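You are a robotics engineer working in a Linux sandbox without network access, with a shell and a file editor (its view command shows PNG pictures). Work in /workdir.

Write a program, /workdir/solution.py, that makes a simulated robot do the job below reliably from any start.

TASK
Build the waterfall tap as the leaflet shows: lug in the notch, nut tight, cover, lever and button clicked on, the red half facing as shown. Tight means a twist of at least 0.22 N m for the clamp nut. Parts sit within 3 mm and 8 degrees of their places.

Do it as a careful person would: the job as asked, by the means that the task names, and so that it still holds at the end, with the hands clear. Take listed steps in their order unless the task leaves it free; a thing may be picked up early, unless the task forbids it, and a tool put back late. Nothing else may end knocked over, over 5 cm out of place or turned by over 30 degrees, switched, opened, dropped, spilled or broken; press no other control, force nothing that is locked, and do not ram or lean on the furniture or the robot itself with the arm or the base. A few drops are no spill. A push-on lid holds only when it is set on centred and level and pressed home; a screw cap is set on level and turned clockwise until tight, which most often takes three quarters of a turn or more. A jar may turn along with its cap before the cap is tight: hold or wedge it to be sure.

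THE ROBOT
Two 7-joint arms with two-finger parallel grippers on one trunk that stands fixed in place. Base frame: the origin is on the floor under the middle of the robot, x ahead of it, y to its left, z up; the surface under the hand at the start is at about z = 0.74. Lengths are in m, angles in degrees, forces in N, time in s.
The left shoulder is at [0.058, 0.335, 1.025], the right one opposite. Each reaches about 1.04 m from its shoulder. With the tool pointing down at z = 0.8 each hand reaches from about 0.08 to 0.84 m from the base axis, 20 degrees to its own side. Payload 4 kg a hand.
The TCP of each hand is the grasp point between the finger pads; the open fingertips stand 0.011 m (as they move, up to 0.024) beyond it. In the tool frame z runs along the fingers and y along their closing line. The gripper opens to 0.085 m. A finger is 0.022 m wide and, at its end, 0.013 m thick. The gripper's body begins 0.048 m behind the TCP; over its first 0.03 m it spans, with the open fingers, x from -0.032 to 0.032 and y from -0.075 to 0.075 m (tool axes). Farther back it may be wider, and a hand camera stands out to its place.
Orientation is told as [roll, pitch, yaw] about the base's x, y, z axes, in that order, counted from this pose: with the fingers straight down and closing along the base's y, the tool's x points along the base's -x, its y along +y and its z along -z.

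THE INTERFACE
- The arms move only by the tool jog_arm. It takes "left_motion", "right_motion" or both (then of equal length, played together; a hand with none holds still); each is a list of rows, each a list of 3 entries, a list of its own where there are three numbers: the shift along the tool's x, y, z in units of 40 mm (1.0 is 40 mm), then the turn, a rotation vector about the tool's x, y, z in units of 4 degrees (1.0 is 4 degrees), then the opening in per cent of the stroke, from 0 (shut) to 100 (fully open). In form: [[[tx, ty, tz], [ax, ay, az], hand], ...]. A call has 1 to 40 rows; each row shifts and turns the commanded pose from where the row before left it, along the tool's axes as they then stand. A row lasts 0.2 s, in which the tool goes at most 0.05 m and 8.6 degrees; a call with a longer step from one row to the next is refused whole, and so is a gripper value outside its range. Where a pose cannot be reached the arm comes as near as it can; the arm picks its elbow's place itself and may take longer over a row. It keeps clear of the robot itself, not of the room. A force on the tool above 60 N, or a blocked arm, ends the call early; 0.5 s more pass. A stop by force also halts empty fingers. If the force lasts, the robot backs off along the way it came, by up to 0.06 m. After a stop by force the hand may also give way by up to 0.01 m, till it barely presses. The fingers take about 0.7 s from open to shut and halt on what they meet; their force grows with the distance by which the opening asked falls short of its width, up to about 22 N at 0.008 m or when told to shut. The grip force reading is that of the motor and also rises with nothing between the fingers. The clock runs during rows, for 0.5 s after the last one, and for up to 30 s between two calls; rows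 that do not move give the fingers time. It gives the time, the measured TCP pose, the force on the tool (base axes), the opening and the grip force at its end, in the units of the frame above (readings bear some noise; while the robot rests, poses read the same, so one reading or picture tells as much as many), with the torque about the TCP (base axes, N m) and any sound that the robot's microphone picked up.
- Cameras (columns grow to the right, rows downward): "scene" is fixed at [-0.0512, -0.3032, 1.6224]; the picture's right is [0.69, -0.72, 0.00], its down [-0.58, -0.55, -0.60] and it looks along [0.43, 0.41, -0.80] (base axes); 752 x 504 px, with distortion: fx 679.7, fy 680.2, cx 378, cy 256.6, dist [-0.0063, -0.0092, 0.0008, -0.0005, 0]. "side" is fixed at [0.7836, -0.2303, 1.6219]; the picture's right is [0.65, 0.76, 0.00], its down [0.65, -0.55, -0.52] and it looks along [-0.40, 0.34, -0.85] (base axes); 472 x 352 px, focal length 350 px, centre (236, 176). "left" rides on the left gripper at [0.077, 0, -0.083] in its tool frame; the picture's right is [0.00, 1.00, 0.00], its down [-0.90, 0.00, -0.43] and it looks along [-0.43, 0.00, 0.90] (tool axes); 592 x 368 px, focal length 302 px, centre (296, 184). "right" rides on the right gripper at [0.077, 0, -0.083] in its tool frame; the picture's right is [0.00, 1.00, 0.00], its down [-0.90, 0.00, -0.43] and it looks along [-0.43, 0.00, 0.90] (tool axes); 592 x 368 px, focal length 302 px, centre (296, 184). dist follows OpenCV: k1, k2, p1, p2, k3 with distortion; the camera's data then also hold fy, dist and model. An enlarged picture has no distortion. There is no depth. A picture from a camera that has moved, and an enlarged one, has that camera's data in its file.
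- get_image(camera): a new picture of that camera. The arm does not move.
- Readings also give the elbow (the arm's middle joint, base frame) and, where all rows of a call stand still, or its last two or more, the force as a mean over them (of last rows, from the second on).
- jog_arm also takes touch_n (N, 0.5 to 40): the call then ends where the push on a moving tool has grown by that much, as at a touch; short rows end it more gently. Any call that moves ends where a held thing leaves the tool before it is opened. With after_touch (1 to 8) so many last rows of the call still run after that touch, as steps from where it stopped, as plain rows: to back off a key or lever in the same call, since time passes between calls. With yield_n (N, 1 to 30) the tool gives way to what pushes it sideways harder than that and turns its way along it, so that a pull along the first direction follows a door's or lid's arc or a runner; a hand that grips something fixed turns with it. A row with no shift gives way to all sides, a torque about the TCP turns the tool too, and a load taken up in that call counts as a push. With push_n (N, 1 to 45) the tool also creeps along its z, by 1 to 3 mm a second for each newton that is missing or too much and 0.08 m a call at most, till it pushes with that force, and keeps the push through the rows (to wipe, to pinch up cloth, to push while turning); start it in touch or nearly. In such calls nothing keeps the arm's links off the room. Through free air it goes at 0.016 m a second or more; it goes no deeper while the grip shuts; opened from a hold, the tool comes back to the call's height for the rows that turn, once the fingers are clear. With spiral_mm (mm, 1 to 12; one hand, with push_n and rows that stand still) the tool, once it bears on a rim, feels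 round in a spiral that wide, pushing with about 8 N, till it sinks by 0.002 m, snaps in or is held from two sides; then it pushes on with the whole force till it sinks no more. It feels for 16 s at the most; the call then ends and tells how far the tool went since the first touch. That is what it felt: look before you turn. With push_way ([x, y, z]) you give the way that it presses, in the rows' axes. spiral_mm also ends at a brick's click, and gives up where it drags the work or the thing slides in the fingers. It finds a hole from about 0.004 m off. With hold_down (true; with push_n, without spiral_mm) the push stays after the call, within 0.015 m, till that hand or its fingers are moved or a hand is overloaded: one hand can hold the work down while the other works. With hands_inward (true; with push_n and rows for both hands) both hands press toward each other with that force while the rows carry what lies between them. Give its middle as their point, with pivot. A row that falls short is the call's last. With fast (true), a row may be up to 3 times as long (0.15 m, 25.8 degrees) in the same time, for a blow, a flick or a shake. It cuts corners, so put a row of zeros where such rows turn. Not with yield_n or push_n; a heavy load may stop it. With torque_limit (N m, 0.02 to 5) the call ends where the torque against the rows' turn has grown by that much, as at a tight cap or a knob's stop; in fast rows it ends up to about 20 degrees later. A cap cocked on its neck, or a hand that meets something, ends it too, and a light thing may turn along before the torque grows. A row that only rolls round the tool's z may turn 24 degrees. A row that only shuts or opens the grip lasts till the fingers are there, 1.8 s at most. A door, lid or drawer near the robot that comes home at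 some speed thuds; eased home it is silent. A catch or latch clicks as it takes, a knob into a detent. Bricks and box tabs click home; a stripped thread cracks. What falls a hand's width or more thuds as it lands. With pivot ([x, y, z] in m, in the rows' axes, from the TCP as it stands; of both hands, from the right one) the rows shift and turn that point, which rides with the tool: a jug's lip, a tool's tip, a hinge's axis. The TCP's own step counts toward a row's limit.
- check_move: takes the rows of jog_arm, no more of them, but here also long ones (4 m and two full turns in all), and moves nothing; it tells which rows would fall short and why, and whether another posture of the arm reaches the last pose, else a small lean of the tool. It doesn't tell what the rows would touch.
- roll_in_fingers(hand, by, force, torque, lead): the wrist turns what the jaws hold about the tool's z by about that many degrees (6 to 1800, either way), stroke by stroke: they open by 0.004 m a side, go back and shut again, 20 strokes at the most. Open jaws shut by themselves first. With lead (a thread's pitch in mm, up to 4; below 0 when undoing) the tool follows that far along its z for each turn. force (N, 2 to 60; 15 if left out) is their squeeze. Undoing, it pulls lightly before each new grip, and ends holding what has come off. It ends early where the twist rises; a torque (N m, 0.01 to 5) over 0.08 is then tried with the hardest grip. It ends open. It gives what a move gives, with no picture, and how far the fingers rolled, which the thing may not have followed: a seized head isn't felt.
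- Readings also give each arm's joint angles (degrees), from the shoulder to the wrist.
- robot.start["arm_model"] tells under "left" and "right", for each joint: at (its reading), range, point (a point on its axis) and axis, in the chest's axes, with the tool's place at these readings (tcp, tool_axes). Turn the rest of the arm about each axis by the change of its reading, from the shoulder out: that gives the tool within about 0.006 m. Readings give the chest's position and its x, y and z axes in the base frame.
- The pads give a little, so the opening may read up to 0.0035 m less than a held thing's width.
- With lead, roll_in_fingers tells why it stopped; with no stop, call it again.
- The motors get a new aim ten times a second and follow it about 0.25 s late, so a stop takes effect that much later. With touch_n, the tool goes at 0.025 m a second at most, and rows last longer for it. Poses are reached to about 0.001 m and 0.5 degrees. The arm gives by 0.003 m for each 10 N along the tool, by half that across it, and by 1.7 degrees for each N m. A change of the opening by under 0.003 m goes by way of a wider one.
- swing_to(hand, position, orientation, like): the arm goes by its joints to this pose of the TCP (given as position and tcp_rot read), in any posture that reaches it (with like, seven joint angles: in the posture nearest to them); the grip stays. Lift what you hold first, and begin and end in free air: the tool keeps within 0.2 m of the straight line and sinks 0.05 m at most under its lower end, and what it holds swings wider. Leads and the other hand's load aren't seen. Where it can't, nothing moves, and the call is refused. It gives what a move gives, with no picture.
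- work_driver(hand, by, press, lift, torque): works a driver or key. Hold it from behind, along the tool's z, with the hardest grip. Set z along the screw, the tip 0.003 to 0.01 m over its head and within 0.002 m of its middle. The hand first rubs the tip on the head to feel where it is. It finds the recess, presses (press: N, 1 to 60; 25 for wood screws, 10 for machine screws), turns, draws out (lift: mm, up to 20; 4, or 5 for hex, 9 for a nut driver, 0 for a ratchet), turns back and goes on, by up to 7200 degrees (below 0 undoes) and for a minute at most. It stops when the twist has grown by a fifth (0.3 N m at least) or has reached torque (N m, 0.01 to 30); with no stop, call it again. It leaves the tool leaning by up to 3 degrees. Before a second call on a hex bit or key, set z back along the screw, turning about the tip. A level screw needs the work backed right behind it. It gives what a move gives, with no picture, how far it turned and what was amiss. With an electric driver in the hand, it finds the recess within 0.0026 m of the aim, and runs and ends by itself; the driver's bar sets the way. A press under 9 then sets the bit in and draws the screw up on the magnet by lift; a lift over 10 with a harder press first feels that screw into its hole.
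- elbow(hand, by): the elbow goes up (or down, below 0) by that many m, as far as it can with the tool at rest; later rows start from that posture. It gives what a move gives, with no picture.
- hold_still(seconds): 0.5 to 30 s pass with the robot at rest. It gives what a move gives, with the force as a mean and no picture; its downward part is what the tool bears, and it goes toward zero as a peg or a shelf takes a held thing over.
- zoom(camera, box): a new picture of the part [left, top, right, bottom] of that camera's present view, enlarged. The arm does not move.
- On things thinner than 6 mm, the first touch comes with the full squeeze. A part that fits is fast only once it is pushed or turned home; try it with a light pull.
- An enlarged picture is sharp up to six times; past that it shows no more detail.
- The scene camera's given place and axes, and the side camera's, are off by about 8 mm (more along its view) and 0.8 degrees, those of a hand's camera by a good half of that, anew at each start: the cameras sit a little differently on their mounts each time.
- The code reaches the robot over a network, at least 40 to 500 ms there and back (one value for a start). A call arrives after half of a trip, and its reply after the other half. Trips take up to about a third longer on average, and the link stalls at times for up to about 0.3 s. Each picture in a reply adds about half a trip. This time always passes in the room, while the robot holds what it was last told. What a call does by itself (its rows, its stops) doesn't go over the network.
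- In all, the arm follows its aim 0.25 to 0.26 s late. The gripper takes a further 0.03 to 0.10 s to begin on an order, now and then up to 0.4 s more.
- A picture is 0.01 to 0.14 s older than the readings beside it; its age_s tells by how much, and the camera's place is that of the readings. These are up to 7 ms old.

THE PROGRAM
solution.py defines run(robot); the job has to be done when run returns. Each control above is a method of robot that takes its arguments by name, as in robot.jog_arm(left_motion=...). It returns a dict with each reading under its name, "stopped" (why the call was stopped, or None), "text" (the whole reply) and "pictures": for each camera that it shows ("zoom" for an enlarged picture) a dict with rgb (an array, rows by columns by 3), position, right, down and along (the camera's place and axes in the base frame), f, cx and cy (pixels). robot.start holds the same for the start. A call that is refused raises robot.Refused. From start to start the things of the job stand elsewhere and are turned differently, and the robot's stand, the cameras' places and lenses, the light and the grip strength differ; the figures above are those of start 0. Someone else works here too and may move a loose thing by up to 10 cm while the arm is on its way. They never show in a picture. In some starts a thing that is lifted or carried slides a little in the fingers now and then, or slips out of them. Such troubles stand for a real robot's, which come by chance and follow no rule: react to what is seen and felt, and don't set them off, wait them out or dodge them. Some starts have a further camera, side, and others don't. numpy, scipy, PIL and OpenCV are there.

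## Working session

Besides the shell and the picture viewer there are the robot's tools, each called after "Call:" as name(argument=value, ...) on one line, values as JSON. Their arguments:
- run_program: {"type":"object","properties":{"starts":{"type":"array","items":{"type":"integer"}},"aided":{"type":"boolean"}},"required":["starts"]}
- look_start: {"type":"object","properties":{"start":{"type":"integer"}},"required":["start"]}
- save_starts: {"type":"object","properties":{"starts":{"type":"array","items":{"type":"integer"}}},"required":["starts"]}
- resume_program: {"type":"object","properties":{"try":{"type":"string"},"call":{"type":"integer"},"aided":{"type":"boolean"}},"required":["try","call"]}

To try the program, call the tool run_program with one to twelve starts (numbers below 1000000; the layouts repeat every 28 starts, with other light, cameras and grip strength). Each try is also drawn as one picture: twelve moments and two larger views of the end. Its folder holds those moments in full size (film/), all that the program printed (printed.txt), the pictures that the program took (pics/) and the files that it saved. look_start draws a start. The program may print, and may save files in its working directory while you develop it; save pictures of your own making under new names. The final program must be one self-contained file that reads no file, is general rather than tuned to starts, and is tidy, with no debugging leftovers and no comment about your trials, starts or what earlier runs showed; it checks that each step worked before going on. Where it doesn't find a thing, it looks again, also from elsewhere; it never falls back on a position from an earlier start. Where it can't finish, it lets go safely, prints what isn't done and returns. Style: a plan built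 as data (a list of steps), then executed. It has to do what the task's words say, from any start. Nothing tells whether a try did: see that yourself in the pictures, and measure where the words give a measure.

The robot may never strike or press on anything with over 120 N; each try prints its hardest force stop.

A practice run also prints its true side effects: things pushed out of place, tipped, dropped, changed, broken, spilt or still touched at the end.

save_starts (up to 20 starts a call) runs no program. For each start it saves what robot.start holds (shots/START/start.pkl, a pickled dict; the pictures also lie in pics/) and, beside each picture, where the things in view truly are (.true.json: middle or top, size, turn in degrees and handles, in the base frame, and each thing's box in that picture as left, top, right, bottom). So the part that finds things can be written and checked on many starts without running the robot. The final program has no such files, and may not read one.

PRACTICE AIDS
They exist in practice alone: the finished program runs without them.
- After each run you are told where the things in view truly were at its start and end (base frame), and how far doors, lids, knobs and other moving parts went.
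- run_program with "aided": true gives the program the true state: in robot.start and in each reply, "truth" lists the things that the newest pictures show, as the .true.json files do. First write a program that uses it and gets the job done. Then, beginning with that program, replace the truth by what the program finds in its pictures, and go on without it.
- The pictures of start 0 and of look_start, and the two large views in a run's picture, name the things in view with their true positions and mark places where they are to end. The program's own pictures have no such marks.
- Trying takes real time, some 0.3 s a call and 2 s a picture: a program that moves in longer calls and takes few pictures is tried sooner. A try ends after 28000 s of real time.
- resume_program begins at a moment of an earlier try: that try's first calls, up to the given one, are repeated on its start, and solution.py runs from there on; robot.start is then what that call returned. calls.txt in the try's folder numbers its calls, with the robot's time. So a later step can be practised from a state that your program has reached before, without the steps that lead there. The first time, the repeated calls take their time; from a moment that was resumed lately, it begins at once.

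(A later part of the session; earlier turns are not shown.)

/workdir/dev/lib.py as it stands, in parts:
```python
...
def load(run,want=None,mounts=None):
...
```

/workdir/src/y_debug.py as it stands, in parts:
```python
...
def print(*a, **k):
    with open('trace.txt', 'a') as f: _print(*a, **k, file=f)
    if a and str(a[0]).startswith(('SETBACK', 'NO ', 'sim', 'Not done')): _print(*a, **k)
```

```bash
cd /workdir; python3 - <<'E'
import pickle,numpy as np
for n in (5,8,9,10,2):
    D=pickle.load(open(f'/workdir/runs/023_start{n}/log.pkl','rb')); print(n)
    E=D['elbow']; s=E[-1][1]
    for e in [x for x in E if x[1]==s][-8:-1:2]: print('  ',e[0],e[1][0],e[3],e[4],e[5])
    e=[x for x in E if x[1]!=s][-1]; print('   other',e[3],e[4])
E
grep -h -i "reach" runs/023_start{5,8,9,10,2}/trace.txt | cut -c1-250 | head; grep -h "comb" runs/023_start8/trace.txt | cut -c1-200 | head -16
```

```text
5
   192.3 r [17.9, 24.7, -24.2, 104.7, 12.4, 53.1, 80.1] [393. -91. 172.] 80
   310.4 r [55.6, 49.1, -20.9, 52.7, 15.7, 80.7, -20.9] [330. 225. 202.] -25
   314.0 r [56.7, 47.8, -20.8, 44.5, 15.1, 89.8, -19.6] [330. 225. 259.] -25
   317.4 r [57.9, 50.7, -19.7, 42.4, 15.3, 88.6, -22.1] [334. 241. 238.] -28
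   other [-2.3, -14.1, -1.4, 119.5, -0.3, 74.8, 104.0] [259. 330. 300.]
8
   166.9 l [40.0, 25.5, 16.2, 99.0, -8.3, 56.7, -39.4] [446. 118. 180.] 60
   176.9 l [32.7, 44.1, -13.1, 66.1, 9.4, 71.1, 66.2] [511. -39. 176.] -60
   190.2 l [52.5, -7.8, 13.8, 114.3, 1.9, 73.4, -47.9] [259. 181. 302.] 58
   326.5 l [53.0, 10.8, 11.4, 100.3, 10.6, 57.1, -49.1] [418.  72. 289.] 59
   other [37.5, 32.7, -2.8, 105.2, 2.4, 42.0, 20.1] [398. -51.  97.]
9
   268.4 l [43.8, 45.7, 2.7, 59.2, -1.8, 75.3, -43.0] [505. -80. 188.] 57
   275.5 l [43.9, 47.8, 2.6, 63.4, -1.9, 69.0, -43.0] [504. -80. 144.] 57
   283.6 l [33.1, -11.3, 5.7, 117.7, 1.0, 73.5, -29.3] [258. 232. 299.] 41
   663.6 l [33.9, 14.4, 4.1, 96.0, 8.8, 55.5, -34.4] [492. 125. 287.] 44
   other [31.0, 55.0, -15.3, 48.3, 4.5, 68.7, 34.7] [588. 120. 161.]
10
   197.6 l [23.2, 14.8, -17.3, 111.7, 5.4, 54.1, 86.5] [342. 114. 199.] -79
   218.3 l [16.8, 6.6, -16.6, 127.6, 2.7, 46.0, 69.5] [288. 186. 176.] -59
   227.2 l [17.3, -15.2, 12.8, 119.8, 3.3, 75.1, -21.0] [259. 329. 301.] 29
   314.9 l [19.1, -11.1, 9.1, 118.1, 2.8, 68.5, -23.2] [304. 299. 297.] 33
   other [50.5, 50.4, -31.9, 75.0, 27.6, 62.4, 57.5] [285. 192. 102.]
2
   838.6 r [36.5, 42.8, -22.3, 70.0, 9.8, 66.2, 48.5] [425. 125. 183.] 45
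   848.3 r [36.6, 42.1, -22.4, 68.6, 9.6, 68.2, 48.5] [426. 126. 196.] 45
   860.9 r [27.9, 44.2, -44.0, 62.1, 24.1, 79.1, 39.7] [427. 122. 252.] 45
   870.5 r [20.4, 53.0, -80.0, 56.6, 50.6, 95.2, 27.0] [428. 117. 310.] 46
   other [78.0, 30.1, 96.6, 83.8, -36.1, 77.5, 15.0] [536. 191. 403.]
[224] find comb comb like 0.72 [398.92 -50.69   0.  ] err [-0.1 -0.7  0. ] yaw 2 tilt 0
[224] plan comb right cost 2.58 pitch 0.00 twists 12 41 len 448 363
[230] pick comb comb like 0.64 [398.57 -50.28   0.  ] err [-0.4 -0.3  0. ] yaw 0 tilt 0
[247]   load comb like 0.71 gap 12.30 shift [ 0.2 -0.9  0. ] turn [ 0.  -0.  -1.1] true [ 0.6 -0.5 40.7] err [-0.1 -0.7  0. ] yaw 1 tilt 2
[254]   load comb like 0.77 gap 11.90 shift [0.  0.1 0.3] turn [ 0.   0.  -0.1] true [ 0.2  0.1 40.3] err [-0.3 -0.3 -0.7] yaw 1 tilt 2
    [269] insert comb r [ 329.9 -129.9  102.8] F[-0.7 -0.1  0.7] gap 11.9 | row 11 (right hand): touch | 
[269]   load comb like 0.59 gap 11.90 shift [ 0.   0.2 -8.8] turn [-0.   0.   1.1] true [-0.1  0.2 40.8] err [-0.2  0.   8.6] yaw 0 tilt 1
[269]   insert comb off [-0.33  0.58  8.88] F [-0.7 -0.1  0.7] click False
    [277] insert comb r [ 330.6 -131.3  102.8] F[-0.9  1.1  1.9] gap 11.9 | row 3 (right hand): it sank and bears again, or is held from two sides | the right tool went since the first touch: [0.0006,
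    [278] insert comb r [ 330.6 -131.3  102.9] F[-0.1 -1.   0.3] gap 11.9 | row 2 (right hand): touch | 
[278]   load comb like 0.63 gap 11.90 shift [ 0.  -0.3 -2.9] turn [-0.   0.   0.4] true [-0.1 -0.2 40.9] err [ 0.1 -0.1 11.6] yaw -0 tilt 2
[278]   insert comb off [-0.04 -0.54 11.83] F [-0.1 -1.   0.3] click False
    [298] insert comb r [ 328.5 -131.2  102.6] F[2.6 1.7 1.2] gap 11.9 | row 3 (right hand): touch | 
[298]   load comb like 0.62 gap 11.90 shift [ 0.   0.  -1.4] turn [ 0.   0.  -0.2] true [-0.1 -0.1 40.6] err [-0.4 -0.  12.7] yaw -0 tilt 0
[298]   insert comb off [-1.47 -0.5  12.94] F [2.6 1.7 1.2] click False
    [309] insert comb r [ 328.7 -131.3  102.6] F[-0.4 -0.3  1.6] gap 11.9 | row 3 (right hand): it sank and bears again, or is held from two sides | the right tool went since the first touch: [0.0004,
```

```bash
cd /workdir; ls; wc -l src/*; cat src/d_task.py
```

```text
dev
pics
runs
shots
solution.py
src
start0
v
  249 src/a_shapes.py
  295 src/b_vision.py
  202 src/c_arm.py
  459 src/d_task.py
   66 src/y_debug.py
 1271 total


# ---------------------------------------------------------------- the parts and how to hold them

Part = namedtuple('Part', 'solids yaws match seat entry width band spins keyed clicks', defaults=[None] * 7)
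Part.__doc__ = """yaws: the turns at which it is sought; match: the likeness from which it counts as found;
seat: its foot's place on the tap; entry: how far over the seat it first meets the tap;
width and band: where the fingers hold it; spins: the hand's yaws on it;
keyed: it must face the spout; clicks: it clicks home."""

ALL_ROUND = range(0, 360, 15)
PARTS = {
    'nut': Part(NUT, [0], 0.76, (0, 0, 111), 10, 44.6, (4, 15), ALL_ROUND),
    'lever': Part(LEVER, range(0, 360, 6), 0.46, (0, 0, 133), 15, 44, (5, 22), (0, 25, 155, 180, 205, 335), True, True),
    'stand': Part(STAND, [0], 0.5),
    'cover': Part(COVER, [0], 0.48, (0, 0, 104), 18, 50, (4, 16), ALL_ROUND, False, True),
    'cartridge': Part(CARTRIDGE, range(0, 360, 12), 0.48, (0, 0, 76), 40, 21, (44, 57), ALL_ROUND, True),
    'button': Part(BUTTON, range(0, 360, 12), 0.44, (0, 0, 151), 6, 19, (7, 14), ALL_ROUND, True, True),
    'comb': Part(COMB, range(0, 180, 10), 0.46, (75, 0, 62), 14, 12, (16, 27), (90, 270)),
    'rod': Part(ROD, [0], 0.3, (-42, 0, 14), 39, 14, (77, 90), ALL_ROUND),
}
ROD_IN_STAND = pose(4 * Z)
PAD_HALF_WIDTH = 11.0
FINGER_PLAY = 16.0
HOVER = 70.0

Move = namedtuple('Move', 'cost arm pick goal')


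def grasps(part):
    """Tool poses on a part, closing along its y, with their costs: the cheapest first."""
    found = []
    for pitch in (0, 12, -12, 24, -24, 32, -32, 42, -42):
        side = np.sign(pitch)
        corner = (side * PAD_HALF_WIDTH, 0, finger_reach(part.width))
        for shift in (0, 6, -6):
            across = shift - side * PAD_HALF_WIDTH * np.cos(np.radians(2 * pitch))
            grasp = tool_pose((across, 0, part.band[0]), 0, -pitch * Y) @ pose(np.negative(corner))
            bare = max(-across * side * np.tan(np.radians(abs(pitch))), across * side / np.tan(np.radians(abs(pitch) + 1)))
            if np.ptp(part.band) - bare > 4:
                found.append((abs(pitch) / 10 + abs(shift) / 4 + bare / 4 + 0.3 * (pitch > 0), grasp))
    return sorted(found, key=lambda entry: entry[0])


def way_out(tool, lift):
    """From a grasp straight up by `lift`, then back along the fingers."""
    return [tool, raised(tool, lift), raised(tool, lift) @ pose(-HOVER * Z)]


class Clutter:
    """Everything that a hand must keep clear of, as points."""

    def __init__(self, bodies):
        self.bodies = bodies
        skins = [body.skin(12 if body.solids is LEAFLET else 4) for body in bodies]
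        self.tree = cKDTree(np.vstack(skins))
        self.owners = np.repeat(np.arange(len(bodies)), [len(skin) for skin in skins])

    def room(self, tool, hand):
        """The distance of the hand's skin from the nearest thing, up to 12 mm; the table counts too."""
        skin = carry(tool, hand)
        far, nearest = self.tree.query(skin, distance_upper_bound=14)
        near = far < min(14, far.min() + 4)
        return min(12, skin[:, 2].min(), *(self.bodies[i].distance(skin[near]).min() for i in set(self.owners[nearest[near]])))

    def crowding(self, tool, lift, hand):
        """A cost for the hand's way to and from this pose, infinite where it would touch."""
        _, lifted, hover = way_out(tool, lift)
        way = [raised(tool, 6), lifted, lifted @ pose(-HOVER / 3 * Z), lifted @ pose(-HOVER / 1.5 * Z), hover]
        if self.room(tool, hand) < 0.7:
            return np.inf
        room = min(self.room(place, hand) for place in way)
        return np.inf if room < 2.5 else 4 * ramp(room, 6.5, 2.5) ** 2 + ramp(room, 12, 6)

    def hidden(self, points, tool):
        """The share of these points that the camera can't see from this tool pose."""
        return 1 - in_sight(points, carry(tool, CAMERA_PLACE), self.bodies).mean()


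def hand_skin(gap):
    solids = hand_solids(gap)
    return np.vstack([Body(solids[:9], pose()).skin(4), Body(solids[9:], pose()).skin(10)])


class Load:
    """A part in the fingers. `held` is its pose in the tool's frame, `home` the pose from which it was taken."""

    def __init__(self, name, arm, home, others):
        self.name, self.part, self.arm, self.others = name, PARTS[name], arm, others
        self.home, self.held = home, inverse(arm.tool) @ home

    @property
    def place(self):
        return self.arm.tool @ self.held

    def track(self, grounded=False):
        """Measures how the part lies in the fingers: they centre it as they shut, and it may slide later."""
        solids, tool, place = self.part.solids, self.arm.tool, self.place
        middle, radius = Body(solids, place).ball()
        view = self.arm.look(middle, radius + 6)
        closing = tool[:3, 1]
        free = np.cross(closing, Z) if grounded else Z
        if self.name == 'rod':
            knob = pose(84 * Z)
            model, spreads = lambda v: pose(v[0] * closing + v[1] * free) @ place @ knob @ pose(turn=[*v[2:], 0]) @ inverse(knob), (1, 3, 3, 3)
        else:
            model, spreads = lambda v: pose(v[0] * closing + v[1] * free) @ place @ pose(turn=v[2] * Z), (1, 3, 3 if len(self.part.yaws) > 1 else 0.01)
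        seen = fit([view], solids, model, spreads, self.others, 3.0 if grounded else 8.0, spacing=0.8)
        show_load(self, view, seen)  #DBG
        if likeness([view], Body(solids, seen), self.others) < 0.5 * self.part.match:
            raise Setback(f'the {self.name} is not seen in the fingers')
        self.held = inverse(tool) @ seen


# ---------------------------------------------------------------- the job

class Job:
    """The robot at the table, and what it knows: `things` holds every thing where it was last seen."""

    def __init__(self, robot):
        self.robot = robot
        self.arms = [Arm(robot, side) for side in ('left', 'right')]
        self.things, self.fitted, self.parked = {}, set(), set()
        self.views, self.load = [], None

    @property
    def tap(self):
        return self.things['tap'].pose

    def others(self, name=None):
        return [body for key, body in self.things.items() if key != name]

    def level(self, hang=28.0):
        """The height of the TCP at which all that hangs this far under it clears the things on the table."""
        return hang + 20 + max(body.skin(10)[:, 2].max() for body in self.others('leaflet'))

    def park(self, arm):
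        if arm not in self.parked:
            at = np.array([260, self.tap[1, 3] + 310 * arm.outward, 300])
            arm.travel(tool_pose(at, arm.nearest_yaw(at, yaw_and_lean(arm.aim)[0])), 260)
            self.parked.add(arm)

    def use(self, arm):
        """Gets the other arm out of this one's way."""
        for other in self.arms:
            if other is not arm:
                self.park(other)
        self.parked.discard(arm)
        return arm

    # Finding things

    def survey(self, rows):
        """Pictures straight down with both hands; a row gives x, the middle y, the hands' distance from it and height."""
        tag('survey')  #DBG
        self.parked.clear()
        views = []
        for x, y, spread, height in rows:
            for arm in self.arms:
                at = np.array([x, y + spread * arm.outward, 0])
                tool = tool_pose(at, 180, -22 * Y) @ pose(-CAMERA_PLACE - height * CAMERA_AXES[:, 2])
                arm.travel(tool, 230)
                views.append(arm.look())
        return views

    def survey_round_tap(self, offset=0.0):
        x, y = self.tap[:2, 3]
        return self.survey([(x + 80 + offset, y, 170 + 2 * offset, 390), (x - 90 + offset, y, 170 + 2 * offset, 350)])

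    def find_tap(self):
        for row in ((490, 0, 160, 460), (600, 0, 200, 440), (400, 0, 200, 440)):
            self.views = self.survey([row])
            score, place = max((Chart([view], (525, 0), (275, 300), 135, 3.0).search(Body(TAP, pose()), range(150, 211, 6))[0]
                                for view in self.views), key=lambda found: found[0])
            note('tap', score, place)  #DBG
            if score > 0.17:
                self.things['tap'] = Body(TAP, place)
                self.views += self.survey_round_tap()
                return
        raise Setback('the tap is not in sight')

    def calibrate(self):
        """Measures the tap's place and both cameras' errors together, from five sides with each hand."""
        tag('cal')  #DBG
        target, views = carry(self.tap, (-5, 0, 35)), []
        for arm in self.arms:
            side = unit((self.use(arm).shoulder - target) * [1, 1, 0])
            for distance, twist, slant, toward, aside in CALIBRATION_VIEWS:
                lean = toward * np.cross(Z, side) + aside * side
                arm.travel(arm.viewpoint(target, distance, twist * arm.outward, slant, lean), 190)
                views.append(arm.look(target, 85))

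        def model(values):
            self.arms[0].mount[:], self.arms[1].mount[:] = values[4:10], values[10:]
            return pose(values[:3]) @ self.tap @ pose(turn=values[3] * Z)

        tap = Body(TAP, fit(views, TAP, model, [20, 20, 1, 5] + 2 * [8, 8, 8, 1, 1, 1], slack=16, spacing=1.2))
        note('cal', np.array([likeness([view], tap) for view in views]), tap.pose, self.arms[0].mount, self.arms[1].mount)  #DBG
        if likeness(views, tap) < 0.6:
            raise Setback('the pictures of the tap disagree')
        self.things['tap'] = tap

    def chart(self, views, middle, span, margin, cell):
        return Chart(views, middle, span, margin, cell, [Body(TAP[5:], self.tap)])

    def find_leaflet(self):
        chart = self.chart(self.views, carry(self.tap, (-210, 0, 0)), (140, 220), 220, 3.0)
        (score, foot), = chart.search(Body(LEAFLET_FOOT, pose()), np.arange(-30, 31, 1.5))
        note('leaflet', score, foot)  #DBG
        if score < 0.1:
            self.views = self.survey_round_tap(30)
            raise Setback('the leaflet is not in sight')
        self.things['leaflet'] = Body(LEAFLET, foot @ pose(turn=LEAFLET_LEAN * Y))

    def table_chart(self, views):
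        return self.chart(views, self.tap[:3, 3], (260, 440), 80, 2.0)

    def vacant(self, chart, name):
        """The chart's cells at which no other thing stands."""
        cells = np.dstack([chart.grid, np.full(chart.grid.shape[:2], 14.0)])
        free = np.min([body.distance(cells) for body in self.others(name)], axis=0) > 5
        behind = carry(inverse(self.things['leaflet'].pose), cells)
        return free & ((behind[..., 0] < 0) | (np.abs(behind[..., 1]) > 225))

    def look_round(self, body, others):
        """Two close views of a body, from different sides that leave it in plain sight."""
        middle, radius = body.ball()
        arm = self.use(min(self.arms, key=lambda a: np.linalg.norm(a.shoulder - middle) + 40 * (a in self.parked)))
        clutter, hand = Clutter(others), hand_skin(arm.gap)
        tools = [arm.viewpoint(middle, 260, twist, 18) for twist in range(-140, 141, 20)]
        costs = np.array([6 * clutter.hidden(body.skin(6), tool) + arm.strain(tool) + (12 - clutter.room(tool, hand)) for tool in tools])
        views = []
        for _ in range(2):
            best = tools[np.argmin(costs + [abs(arm.twist(tool) - arm.twist(arm.aim)) / 300 for tool in tools])]
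            arm.travel(best, self.level())
            views.append(arm.look(middle, radius + 16))
            costs += [3 * ramp(angle_between(tool[:3, 0], best[:3, 0]), 130, 0) for tool in tools]
        return views

    def measure(self, name, views, place, slack):
        """The thing's place on the table as these views show it near the given one, or None."""
        part, others = PARTS[name], self.others(name)
        if name == 'rod':
            model, spreads = lambda v: place @ pose([*v[:2], 15], [*v[2:], 0]) @ pose(-15 * Z), (0.7, 0.7, 3, 3)
        else:
            model, spreads = lambda v: pose([*v[:2], 0]) @ place @ pose(turn=v[2] * Z), (3, 3, 8 if len(part.yaws) > 1 else 0.01)
        body = Body(part.solids, fit(views, part.solids, model, spreads, others, slack, spacing=1.0))
        score = likeness(views, body, others)
        show_measure(name, views, body, others, score)  #DBG
        return body if score > part.match else None

    def locate(self, name, chart):
        """Looks closely at the likeliest places of a thing on the chart till one of them holds it."""
        tag('find ' + name)  #DBG
        part = PARTS[name]
        upright = Body(part.solids, pose())
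        for _, guess in chart.search(upright, part.yaws, self.vacant(chart, name), count=3):
            views = self.look_round(Body(part.solids, guess), self.others(name))
            (_, guess), = self.chart(views, guess[:3, 3], 12, 80, 0.8).search(upright, part.yaws)
            body = self.measure(name, views, guess, 2.0)
            if body:
                self.things[name] = body
                if name == 'stand' and 'rod' not in self.fitted:
                    rod = Body(ROD, body.pose @ ROD_IN_STAND)
                    self.things['rod'] = self.measure('rod', views, rod.pose, 5.0) or rod
                return True
        return False

    def find(self, name):
        """Seeks a thing in new pictures of the whole table."""
        if name == 'rod':
            self.things.pop('stand', None)
        for offset in (0, 40, -30):
            if self.locate('stand' if name == 'rod' else name, self.table_chart(self.survey_round_tap(offset))):
                return
        raise Setback(f'the {name} is not in sight')

    def find_parts(self):
        chart = self.table_chart(self.views)
        for name in PARTS:
            if name not in self.things and not self.locate(name, chart):
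                self.find(name)

    # Moving parts

    def plan_move(self, name, seat):
        """The best arm and grasp with which to take a part from where it is to its seat."""
        part, body = PARTS[name], self.things[name]
        clutter = Clutter(self.others(name))
        hand, skin = hand_skin(part.width + FINGER_PLAY), thinned(body.skin(4), 40)
        spins = [pose(turn=spin * Z) for spin in part.spins]

        def costs(tools, lift, watched):
            strains = np.array([[max(map(arm.strain, way_out(tool, lift))) for tool in tools] for arm in self.arms])
            for i in np.flatnonzero(np.isfinite(strains).any(0)):
                strains[:, i] += clutter.crowding(tools[i], lift, hand)
                if watched and np.isfinite(strains[:, i]).any():
                    strains[:, i] += 6 * clutter.hidden(skin, way_out(tools[i], lift)[-1])
            return strains

        best = Move(np.inf, None, None, None)
        for cost, grasp in grasps(part):
            if cost + 2.5 > best.cost:
                break
            picks = [body.pose @ spin @ grasp for spin in spins]
            taking = costs(picks, self.lift(name), True)
            putting = costs([seat @ spin @ grasp for spin in spins], part.entry, False)
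            pairs = np.where(np.eye(len(spins)), 0, np.inf) if part.keyed else 0
            total = cost + taking[:, :, None] + putting[:, None, :] + pairs
            a, i, j = np.unravel_index(total.argmin(), total.shape)
            if total[a, i, j] < best.cost:
                best = Move(total[a, i, j], self.arms[a], spins[i] @ grasp, seat @ spins[j] @ inverse(spins[i]))
        if best.arm is None:
            raise Setback(f'no grasp takes the {name} to its seat')
        show_move(name, body, best)  #DBG
        return best

    @staticmethod
    def lift(name):
        return 36.0 if name == 'rod' else 16.0

    def pick_up(self, name, move):
        tag('pick ' + name)  #DBG
        part, arm, lift = PARTS[name], self.use(move.arm), self.lift(name)
        arm.opening = part.width + FINGER_PLAY
        arm.travel(way_out(self.things[name].pose @ move.pick, lift)[-1], self.level())
        expected = self.things.pop(name)
        middle, radius = expected.ball()
        body = self.measure(name, [arm.look(middle, radius + 10)], expected.pose, 4.0)
        if body is None:
            raise Setback(f'the {name} is no longer where it was')
        at, lifted, _ = way_out(body.pose @ move.pick, lift)
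        arm.move(lifted, stride=5.0, touch_n=GUARD_FORCE)
        arm.settle(at, finger_reach(part.width) * Z)
        arm.set_opening(0)
        if abs(arm.gap + 1.5 - part.width) > 3.5:
            raise Setback(f'the fingers missed the {name}')
        self.load = Load(name, arm, body.pose, self.others())
        self.load.track(grounded=True)
        arm.move(*way_out(arm.aim, lift)[1:], stride=15.0)

    def insert(self, goal):
        """Carries the load over its seat and feels it home."""
        load = self.load
        arm, part = load.arm, load.part
        tag('insert ' + load.name)  #DBG
        level = self.level(max(28.0, arm.tool[2, 3] - load.place[2, 3]))
        arm.travel(raised(goal, part.entry + 15) @ inverse(load.held), level, loaded=True)
        load.track()
        arm.clicked = False
        arm.settle(raised(goal, part.entry + 3) @ inverse(load.held), load.held[:3, 3])
        for attempt in range(4):
            arm.lower(load.place[2, 3] - goal[2, 3] + 4, 4.0)
            load.track()
            show_insert(load, goal)  #DBG
            if load.place[2, 3] - goal[2, 3] < (3.5 if part.clicks else 2.0):
                break
            if attempt == 3:
                raise Setback(f'the {load.name} does not go in')
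            arm.jog([arm.aim] * 3, push_n=8, spiral_mm=3, push_way=(-arm.aim[2, :3]).tolist())
        if part.clicks:
            arm.lower(10, 10.0, stride=1.0)
            show_insert(load, goal)  #DBG

    def let_go(self):
        load, self.load = self.load, None
        load.arm.set_opening(load.part.width + FINGER_PLAY)
        load.arm.move(*way_out(load.arm.aim, load.part.entry)[1:], stride=15.0)

    def fit_part(self, name):
        part = PARTS[name]
        if name not in self.things:
            self.find(name)
        move = self.plan_move(name, self.tap @ pose(part.seat))
        self.pick_up(name, move)
        self.insert(move.goal)
        self.let_go()
        body = Body(part.solids, move.goal)
        show_seated(self, name, move.arm, body)  #DBG
        self.things[name] = body
        self.fitted.add(name)
        if part.clicks and not move.arm.clicked:
            print('NO CLICK', name)  #DBG
            pass

    def tighten_nut(self):
        tag('tighten')  #DBG
        nut = self.things['nut']
        grasp = grasps(PARTS['nut'])[0][1]
        arm = self.use(min(self.arms, key=lambda a: np.linalg.norm(a.to_wrist(nut.pose @ grasp)) + 40 * (a in self.parked)))
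        at = carry(nut.pose, grasp[:3, 3])
        tool = tool_pose(at, arm.easy_yaw(tool_pose(at, 0)))
        arm.opening = PARTS['nut'].width + FINGER_PLAY
        arm.travel(raised(tool, 30), self.level())
        arm.settle(tool, 20 * Z)
        for _ in range(4):
            arm.read(self.robot.roll_in_fingers(hand=arm.side, by=1800, force=22, torque=0.3, lead=1.5))
            print(arm.reply['text'][:100].split('\n')[0], arm.reply['stopped'], arm.tool[:3, 3] - at)  #DBG
            if 'rose to the torque' in arm.reply['text']:
                break
        arm.aim, arm.opening = arm.tool, arm.gap
        arm.move(raised(arm.aim, 70), stride=15.0)
        self.things['nut'] = Body(NUT, raised(nut.pose, -6))
        show_seated(self, 'nut', arm, self.things['nut'])  #DBG

    def clear_hands(self):
        for arm in self.arms:
            self.park(arm)

    def recover(self):
        """Brings the hands back to a state from which a step can begin."""
        tag('recover')  #DBG
        load = self.load
        if load and load.arm.gap > load.part.width - 5:
            arm = load.arm
            arm.travel(raised(load.home, 45) @ inverse(load.held), self.level(arm.tool[2, 3] - load.place[2, 3]), loaded=True)
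            arm.lower(50, 4.0)
        self.load = None
        for arm in self.arms:
            if arm not in self.parked:
                arm.set_opening(max(arm.gap + FINGER_PLAY, 30))
                arm.move(raised(arm.aim, 16), raised(arm.aim, 16) @ pose(-40 * Z), stride=10.0)


CALIBRATION_VIEWS = [(270, -125, 17, 0, 0), (300, -60, 20, 22, 12), (390, 0, 14, 0, 0), (290, 60, 28, 0, -16), (260, 125, 17, 0, 0)]

Step = namedtuple('Step', 'title action arguments', defaults=[()])
PLAN = [
    Step('find the tap', Job.find_tap),
    Step('measure the tap and the cameras', Job.calibrate),
    Step('find the leaflet', Job.find_leaflet),
    Step('find the parts', Job.find_parts),
    Step('set the comb into the spout', Job.fit_part, ['comb']),
    Step('set the cartridge in, lug in the notch', Job.fit_part, ['cartridge']),
    Step('set the nut on', Job.fit_part, ['nut']),
    Step('tighten the nut', Job.tighten_nut),
    Step('click the cover on', Job.fit_part, ['cover']),
    Step('click the lever on', Job.fit_part, ['lever']),
    Step('click the button in, red half to the left', Job.fit_part, ['button']),
    Step('set the rod into its guide', Job.fit_part, ['rod']),
    Step('take the hands clear', Job.clear_hands),
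]
ATTEMPTS = 5


def run(robot):
    job = Job(robot)
    try:  #DBG
      for number, step in enumerate(PLAN):
        for _ in range(ATTEMPTS):
            try:
                step.action(job, *step.arguments)
                break
            except Setback as setback:
                print(f'SETBACK {step.title}: {setback}')
                job.recover()
                if 'not in sight' in str(setback) or 'no grasp' in str(setback): return  #DBG
    finally:  #DBG
        dump(things={k: b.pose for k, b in job.things.items()}, mounts={a.side: a.mount for a in job.arms})  #DBG
```

```bash
cd /workdir; cat src/c_arm.py; cat src/a_shapes.py
```

```text
# ---------------------------------------------------------------- the arms

STRAIGHT_DOWN = pose(turn=180 * Y)
STROKE = 85.0
WRIST_BACK = 309.5
UPPER_ARM, FOREARM = 421.0, 314.0
ARM_LENGTH = (290.0, 728.0)
GUARD_FORCE = 6.0


class Setback(Exception):
    """A step went wrong in a way that another attempt may mend."""


def tool_pose(at, yaw, lean=(0, 0, 0)):
    """The tool pointing down, turned by yaw, then leant by a level rotation vector."""
    return pose(at, lean) @ pose(turn=yaw * Z) @ STRAIGHT_DOWN


def yaw_and_lean(tool):
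    lean = unit(np.cross(-Z, tool[:3, 2])) * angle_between(-Z, tool[:3, 2])
    return bearing(-(pose(turn=-lean) @ tool)[:3, 0]), lean


def raised(place, by):
    return pose(by * Z) @ place


class Arm:
    """One arm with its gripper and camera. `tool` is its measured pose, `aim` the commanded one."""

    def __init__(self, robot, side):
        self.robot, self.side = robot, side
        self.outward = 1 if side == 'left' else -1
        chest, axes = robot.start['chest position'], np.array(robot.start['chest axes'])
        self.shoulder = to_mm(chest + robot.start['arm_model'][side]['point'][1] @ axes)
        self.mount, self.clicked = np.zeros(6), False
        self.read(robot.start)
        self.aim, self.opening = self.tool, min(self.gap, STROKE)

    def read(self, reply):
        self.reply = reply
        self.clicked |= any(line.startswith('heard') and ('snap' in line or 'click' in line)
                            for line in reply.get('text', '').splitlines())
        self.tool = pose(to_mm(reply[self.side + '_position']))
        turn = Rotation.from_euler('xyz', reply[self.side + '_tcp_rot'], degrees=True)
        self.tool[:3, :3] = turn.as_matrix() @ STRAIGHT_DOWN[:3, :3]
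        self.gap = 1000 * reply[self.side + '_grip_width']
        self.force = np.array(reply[self.side + '_wrist_force'])
        self.joints = np.array(reply[self.side + '_joint angles'])
        trace(self, reply)  #DBG

    # What the arm can reach

    def to_wrist(self, tool):
        return carry(tool, -WRIST_BACK * Z) - self.shoulder

    def easy_yaw(self, tool):
        """The yaw at which the last joint is in the middle of its range."""
        return bearing(self.to_wrist(tool)) + 180 - 12 * self.outward

    def twist(self, tool):
        """How far the pose turns the last joint from the middle of its range."""
        return (yaw_and_lean(tool)[0] - self.easy_yaw(tool) + 180) % 360 - 180

    def strain(self, tool):
        """A cost that grows toward the limits of the arm and is infinite past them."""
        length, twist = np.linalg.norm(self.to_wrist(tool)), abs(self.twist(tool))
        if twist > 148 or not ARM_LENGTH[0] < length < ARM_LENGTH[1]:
            return np.inf
        return length / 500 + 2 * ramp(length, 690, 730) + ramp(length, 360, 290) + ramp(twist, 60, 160)

    def posture(self, tool):
        """Roughly the joint angles that reach the pose with the elbow up."""
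        wrist = self.to_wrist(tool)
        length = min(np.linalg.norm(wrist), UPPER_ARM + FOREARM - 1)
        bend = np.arccos((length ** 2 - UPPER_ARM ** 2 - FOREARM ** 2) / (2 * UPPER_ARM * FOREARM))
        tilt = angle_between(wrist, Z) - np.degrees(np.arcsin(FOREARM * np.sin(bend) / length))
        forearm = heading(bearing(wrist)) * np.sin(np.radians(tilt) + bend) + Z * np.cos(np.radians(tilt) + bend)
        return np.array([-self.outward * bearing(wrist), tilt, 0, np.degrees(bend), 0,
                         angle_between(forearm, tool[:3, 2]), -self.outward * self.twist(tool)])

    def nearest_yaw(self, at, yaw):
        """The yaw nearest to this one that the arm takes with ease at a place."""
        upright = tool_pose(at, yaw)
        return self.easy_yaw(upright) + np.clip(self.twist(upright), -90, 90)

    # Moving

    def jog(self, path, **options):
        """Runs through these poses, one to a row, and tells why the arm stopped early, if it did."""
        for first in range(0, len(path), 40):
            rows = []
            for goal in path[first:first + 40]:
                step = inverse(self.aim) @ goal
                rows.append([(step[:3, 3] / 40).tolist(), (turn_of(step) / 4).tolist(), 100 * self.opening / STROKE])
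                self.aim = goal
            self.read(self.robot.jog_arm(**{self.side + '_motion': rows}, **options))
            stopped = self.reply['stopped'] or ('the arm fell short' if 'out of reach' in self.reply['text'] else None)
            if stopped or 'push_n' in options or np.linalg.norm(self.tool[:3, 3] - self.aim[:3, 3]) > 15:
                self.aim = self.tool
            if stopped:
                return stopped
        return None

    def route(self, goals, stride):
        """Rows from the aim through these poses, turning the way that the last joint allows."""
        yaw, lean = yaw_and_lean(self.aim)
        yaw += 360 * round((self.easy_yaw(self.aim) - self.outward * self.joints[6] - yaw) / 360)
        here, path = np.r_[self.aim[:3, 3], yaw, lean], []
        for goal in goals:
            there = np.r_[goal[:3, 3], self.easy_yaw(goal) + self.twist(goal), yaw_and_lean(goal)[1]]
            change = there - here
            if np.linalg.norm(change[:2]) < 1 and abs(change[3]) > 355:
                change[3] -= 360 * np.sign(change[3])
            rows = max(np.linalg.norm(change[:3]) / stride, (abs(change[3]) + np.linalg.norm(change[4:])) / 8)
            for share in np.linspace(0, 1, int(np.ceil(rows - 0.01)) + 1)[1:]:
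                now = here + share * change
                path.append(tool_pose(now[:3], now[3], now[4:]))
            here = here + change
        return path

    def move(self, *goals, stride=35.0, **options):
        """Goes through these poses and comes to rest at the last."""
        stopped = self.jog(self.route(goals, stride) + [goals[-1]] * 3, **options)
        if stopped:
            raise Setback(stopped)

    def travel(self, goal, level, loaded=False):
        """Rises till the TCP is at this level, goes across and comes down to the goal."""
        lifted = [raised(place, max(0.0, level - place[2, 3])) for place in (self.aim, goal)]
        if loaded:
            return self.move(*lifted, goal)
        self.move(*lifted)
        if np.abs(self.joints - self.posture(self.aim))[[0, 2]].max() > 30:
            self.raise_elbow(raised(goal, max(0.0, level + 30 - goal[2, 3])))
        if self.aim[2, 3] > goal[2, 3] + 0.1:
            self.move(goal)

    def raise_elbow(self, tool):
        """Takes the elbow-up posture again, from which the arm drifts as it moves; the tool waits at this pose."""
        self.move(tool)
        turn = Rotation.from_matrix(tool[:3, :3] @ STRAIGHT_DOWN[:3, :3].T).as_euler('xyz', degrees=True)
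        try:
            self.read(self.robot.swing_to(hand=self.side, position=((tool[:3, 3] + TABLE_HEIGHT * Z) / 1000).tolist(),
                                          orientation=turn.tolist(), like=self.posture(tool).tolist()))
        except self.robot.Refused as refusal:
            print('REFUSED', refusal)  #DBG
            return
        DBG['swings'] = DBG.get('swings', 0) + 1  #DBG
        if self.reply['stopped']:
            self.aim = self.tool
        self.move(tool)

    def settle(self, goal, point):
        """Goes gently to the goal, then corrects by the measured pose till this point of the tool is in place."""
        self.move(goal, stride=5.0, touch_n=GUARD_FORCE)
        for _ in range(5):
            miss = carry(goal, point) - carry(self.tool, point)
            if np.linalg.norm(miss * [1, 1, 0.3]) < 0.2:
                break
            self.move(pose(0.8 * miss) @ self.aim)

    def lower(self, depth, force, stride=2.0):
        """Goes straight down till it has gone this deep or pushes with this force; tells whether it touched."""
        goal = raised(self.aim, -depth)
        return bool(self.jog(self.route([goal], stride) + [goal] * 2, touch_n=force))

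    def set_opening(self, opening):
        self.opening = float(np.clip(opening, 0, STROKE))
        return self.jog([self.aim])

    # Looking

    def viewpoint(self, target, distance, twist, slant, lean=(0, 0, 0)):
        """A tool pose from which the camera sees the target `slant` degrees off the tool's axis."""
        sight = CAMERA_PLACE + distance * heading(90 + slant)[[0, 2, 1]]
        toward_shoulder = unit(np.cross(Z, self.shoulder - target))
        for extra in range(0, 50, 4):
            leaning = lean + extra * toward_shoulder
            tool = tool_pose(target, self.easy_yaw(tool_pose(target, 0, leaning)) + twist, leaning) @ pose(-sight)
            if np.linalg.norm(self.to_wrist(tool)) < ARM_LENGTH[1] - 25:
                break
        return tool

    def look(self, target=None, radius=None):
        """A picture of all that is in view, or an enlarged one of a ball round the target."""
        if target is None:
            reply = self.robot.get_image(camera=self.side)
        else:
            lens = self.robot.start['pictures'][self.side]
            size = np.array(lens['rgb'].shape[1::-1])
            socket = self.tool @ pose(CAMERA_PLACE) @ pose(self.mount[:3], self.mount[3:])
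            local = carry(inverse(socket), target) @ CAMERA_AXES
            middle = (lens['cx'], lens['cy']) + lens['f'] * local[:2] / local[2]
            half = size / 2 * np.clip(2 * lens['f'] * radius / local[2] / size[1], 1 / 6, 1)
            middle = np.clip(middle, half, size - half)
            reply = self.robot.zoom(camera=self.side, box=[int(round(v)) for v in (*(middle - half), *(middle + half))])
        record(self, reply)  #DBG
        return View(reply['pictures'][self.side if target is None else 'zoom'], self.tool, self.gap, self.mount)
"""Builds the waterfall tap: comb, cartridge, nut, cover, lever, button and pop-up rod.

Things are found by fitting models of their shapes to the hand cameras' pictures.
Lengths are in mm and angles in degrees; z counts from the nominal table top.
A pose is a 4 x 4 matrix.
"""
from collections import namedtuple

import cv2
import numpy as np
from scipy.spatial import cKDTree
from scipy.spatial.transform import Rotation

TABLE_HEIGHT = 740.0
X, Y, Z = np.eye(3)


# ---------------------------------------------------------------- geometry

def unit(v):
    return v / (np.linalg.norm(v, axis=-1, keepdims=True) + 1e-12)


def pose(at=(0, 0, 0), turn=(0, 0, 0)):
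    """The pose with this origin and this rotation vector."""
    matrix = np.eye(4)
    matrix[:3, :3] = Rotation.from_rotvec(np.asarray(turn, float), degrees=True).as_matrix()
    matrix[:3, 3] = at
    return matrix


def inverse(matrix):
    return np.linalg.inv(matrix)


def carry(matrix, points):
    return np.asarray(points, float) @ matrix[:3, :3].T + matrix[:3, 3]


def turn_of(matrix):
    return Rotation.from_matrix(matrix[:3, :3]).as_rotvec(degrees=True)


def bearing(v):
    return np.degrees(np.arctan2(v[1], v[0]))


def heading(angle):
    return np.array([np.cos(np.radians(angle)), np.sin(np.radians(angle)), 0.0])


def angle_between(a, b):
    return np.degrees(np.arccos(np.clip(unit(a) @ unit(b), -1, 1)))


def steps_between(low, high, spacing):
    count = max(1, int(round((high - low) / spacing)))
    return low + (np.arange(count) + 0.5) * (high - low) / count


def at_height(xy, z):
    return np.column_stack([xy, np.broadcast_to(z, len(xy))])


# ---------------------------------------------------------------- shapes

class Solid:
    """An upright piece of a thing. `shows` names the edges that pictures show well:
    t(op), b(ottom) and s(ides); `trust` is their weight in a fine measurement.
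    `tint` is its colour, where that is dependable."""

    def __init__(self, z, bevel=0.0, shows='tbs', trust=1.0, tint=None):
        self.low, self.high = z
        self.bevel, self.shows, self.trust, self.tint = bevel, shows, trust, tint

    def distance(self, points):
        """Signed distance of points from the solid, below zero inside."""
        across = self.distance_across(points[..., 0], points[..., 1])
        along = np.maximum(self.low - points[..., 2], points[..., 2] - self.high)
        return np.where((across > 0) & (along > 0), np.hypot(across, along), np.maximum(across, along))

    def edges(self, eye, spacing):
        """Points on the edges and their directions, side by side in one array."""
        found = [np.zeros((0, 6))]
        for letter, z, inset in (('t', self.high, self.bevel), ('b', self.low, 0.0)):
            if letter in self.shows:
                xy, way = self.rim(inset, spacing)
                found.append(np.hstack([at_height(xy, z), at_height(way, 0)]))
        if 's' in self.shows:
            heights = steps_between(self.low, self.high - self.bevel, spacing)
            found.append(np.array([[*xy, z, 0, 0, 1] for xy in self.flanks(eye) for z in heights]))
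        return np.vstack(found)

    def skin(self, spacing, inset=0.0):
        """Points all over the surface."""
        rim = self.rim(0.0, spacing)[0]
        grid = np.stack(np.meshgrid(*(steps_between(a, b, spacing)
                                      for a, b in zip(rim.min(0), rim.max(0)))), -1).reshape(-1, 2)
        face = grid[self.distance_across(*grid.T) < -inset]
        levels = np.linspace(self.low + inset, self.high - inset, int((self.high - self.low) / spacing) + 2)
        return np.vstack([at_height(face, self.high), at_height(face, self.low)]
                         + [at_height(rim, z) for z in levels])


class Tube(Solid):
    def __init__(self, radius, z, bore=0.0, at=(0, 0), **looks):
        super().__init__(z, **looks)
        self.radius, self.bore, self.at = radius, bore, np.array(at, float)

    def distance_across(self, x, y):
        r = np.hypot(x - self.at[0], y - self.at[1])
        return np.maximum(r - self.radius, self.bore - r) if self.bore else r - self.radius

    def rim(self, inset, spacing):
        points, ways = [], []
        for r in filter(None, (self.radius - inset, self.bore)):
            angles = steps_between(0, 2 * np.pi, min(spacing / r, np.pi / 6))
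            points.append(self.at + r * np.column_stack([np.cos(angles), np.sin(angles)]))
            ways.append(np.column_stack([-np.sin(angles), np.cos(angles)]))
        return np.vstack(points), np.vstack(ways)

    def flanks(self, eye):
        toward = eye[:2] - self.at
        spread = np.degrees(np.arccos(min(1.0, self.radius / (np.linalg.norm(toward) + 1e-9))))
        return [self.at + self.radius * heading(bearing(toward) + side)[:2] for side in (spread, -spread)]


class Prism(Solid):
    def __init__(self, corners, z, **looks):
        """The corners of a convex outline, counter-clockwise."""
        super().__init__(z, **looks)
        self.corners = np.array(corners, float)
        sides = np.roll(self.corners, -1, axis=0) - self.corners
        self.lengths, self.ways = np.linalg.norm(sides, axis=1), unit(sides)
        self.normals = self.ways[:, ::-1] * [1, -1]

    def distance_across(self, x, y):
        return np.max([(x - c[0]) * n[0] + (y - c[1]) * n[1] for c, n in zip(self.corners, self.normals)], axis=0)

    def rim(self, inset, spacing):
        rows = np.array([[*(corner + s * way - inset * normal), *way]
                         for corner, way, normal, length in zip(self.corners, self.ways, self.normals, self.lengths)
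                         if length > 1
                         for s in steps_between(inset, length - inset, spacing)])
        return rows[:, :2], rows[:, 2:]

    def flanks(self, eye):
        return self.corners


def box(x, y, z, **looks):
    (x0, x1), (y0, y1) = sorted(x), sorted(y)
    return Prism([(x0, y0), (x1, y0), (x1, y1), (x0, y1)], z, **looks)


def ring_of(radius, angles, at=(0, 0)):
    return [np.add(at, radius * heading(a)[:2]) for a in angles]


class Body(namedtuple('Body', 'solids pose')):
    """Solids at a pose."""

    def distance(self, points):
        local = carry(inverse(self.pose), points)
        return np.min([solid.distance(local) for solid in self.solids], axis=0)

    def skin(self, spacing):
        return carry(self.pose, np.vstack([solid.skin(spacing) for solid in self.solids]))

    def ball(self):
        """The middle and the radius of a ball round the body."""
        skin = self.skin(4)
        middle = (skin.min(0) + skin.max(0)) / 2
        return middle, np.linalg.norm(skin - middle, axis=1).max()


# Every part has its origin in the middle of its foot, z up, and x where the spout points in the end.
TAP = [
    box((-62, 48), (-62, 62), (0, 13.5), bevel=0.5, shows='t', trust=0.02, tint='dark'),
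    *(Prism(ring_of(4.7, range(0, 360, 60), (x, y)), (14, 17), shows='t', tint='pale')
      for x in (-50, 36) for y in (-50, 50)),
    Tube(25, (14, 104), bore=16, shows=''),
    Tube(19, (104, 116), bore=16.2, bevel=0.8, shows='t'),
    Tube(8.2, (14, 52.3), bore=4.4, at=(-42, 0), shows='t', trust=0.3),
    box((20, 123), (-19.6, 19.6), (57, 62), shows=''),
    *(box((20, 123), (16.3 * side, 19.6 * side), (62, 76), shows='') for side in (-1, 1)),
]
COMB = [
    box((-6, 6), (-16, 16), (15, 27), bevel=0.4, shows='ts', tint='grey'),
    box((-6, 6), (-16, 16), (0, 15), shows='s'),
]
CARTRIDGE = [
    Tube(15, (2, 41.4), bevel=0.2, tint='blue'),
    Tube(14, (0, 2), shows=''),
    Tube(10.5, (42, 57), tint='grey'),
    box((-4.5, 4.5), (-4.5, 4.5), (57, 69.8), shows='ts'),
    box((-3, 3), (-3, 3), (69.8, 71.3), shows='t'),
    box((14.5, 18.1), (-2.7, 2.7), (30, 40), shows='ts', tint='yellow'),
]
NUT = [
    Tube(22.3, (13, 16.1), bore=11, bevel=0.5, shows='t'),
    Tube(22.3, (0, 13), bore=19, shows='bs'),
]
COVER = [
    Tube(11.1, (23, 24.7), bore=10.9, shows='t'),
    Tube(23.4, (15, 18.6), shows='t', trust=0.2, tint='grey'),
    Tube(25, (0, 15), bore=22.6, shows='bs', trust=0.5),
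]
LEVER = [
    Tube(22, (18, 24.1), bore=7, bevel=2, shows='t', tint='grey'),
    Tube(22, (0, 18), shows='s'),
    box((19, 65), (-11.5, 11.5), (17, 23.8), bevel=1.5, shows='t', tint='grey'),
]
BUTTON = [
    Prism(ring_of(8, range(180, 361, 30)), (14, 14.8), shows='', tint='red'),
    Prism(ring_of(8, range(0, 181, 30)), (14, 14.8), shows='', tint='blue'),
    box((-7.5, 7.5), (-0.01, 0.01), (14, 14.8), shows='t'),
    Tube(8.2, (13.5, 14.8), shows='t'),
    Tube(9.5, (6.5, 13.5), shows='bs', trust=0.3),
    Tube(6.3, (0, 6.5), shows='bs', trust=0.3),
]
ROD = [
    Tube(5.4, (88, 92), shows='t'),
    Tube(7, (76, 88), shows='s'),
    Tube(5.4, (70, 76), shows='b'),
    Tube(3, (0, 70), shows='bs'),
]
STAND = [Tube(27, (0, 32), bore=4.4, bevel=0.8, tint='brown')]
LEAFLET_FOOT = [box((0, 14), (-210, 210), (0, 4), shows='t', tint='grey')]
LEAFLET = [box((0, 6), (-225, 225), (0, 315))]
LEAFLET_LEAN = 32.0


def finger_reach(gap):
    """How far the fingertips stand beyond the TCP at this opening."""
    return np.sqrt(57.2 ** 2 - (gap / 2 - 4.9) ** 2) - 32.7


def hand_solids(gap):
    """The gripper in its tool frame."""
    tip, inner = finger_reach(gap), gap / 2
    fingers = [box((-half, half), (side * inner, side * (inner + thickness)), (tip - back, tip - front))
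               for side in (-1, 1)
               for half, thickness, front, back in ((11, 8, 0, 38), (11, 14, 6, 38), (13, 22, 24, 45), (14, 32, 36, 58))]
    return fingers + [box((-20, 20), (-75, 75), (-78, min(tip - 52, -28))),
                      box((-32, 32), (-48, 48), (-78, -48)),
                      box((-60, 44), (-45, 45), (-130, -78)),
                      box((44, 108), (-25, 25), (-125, -72)),
                      Tube(48, (-330, -130))]
```

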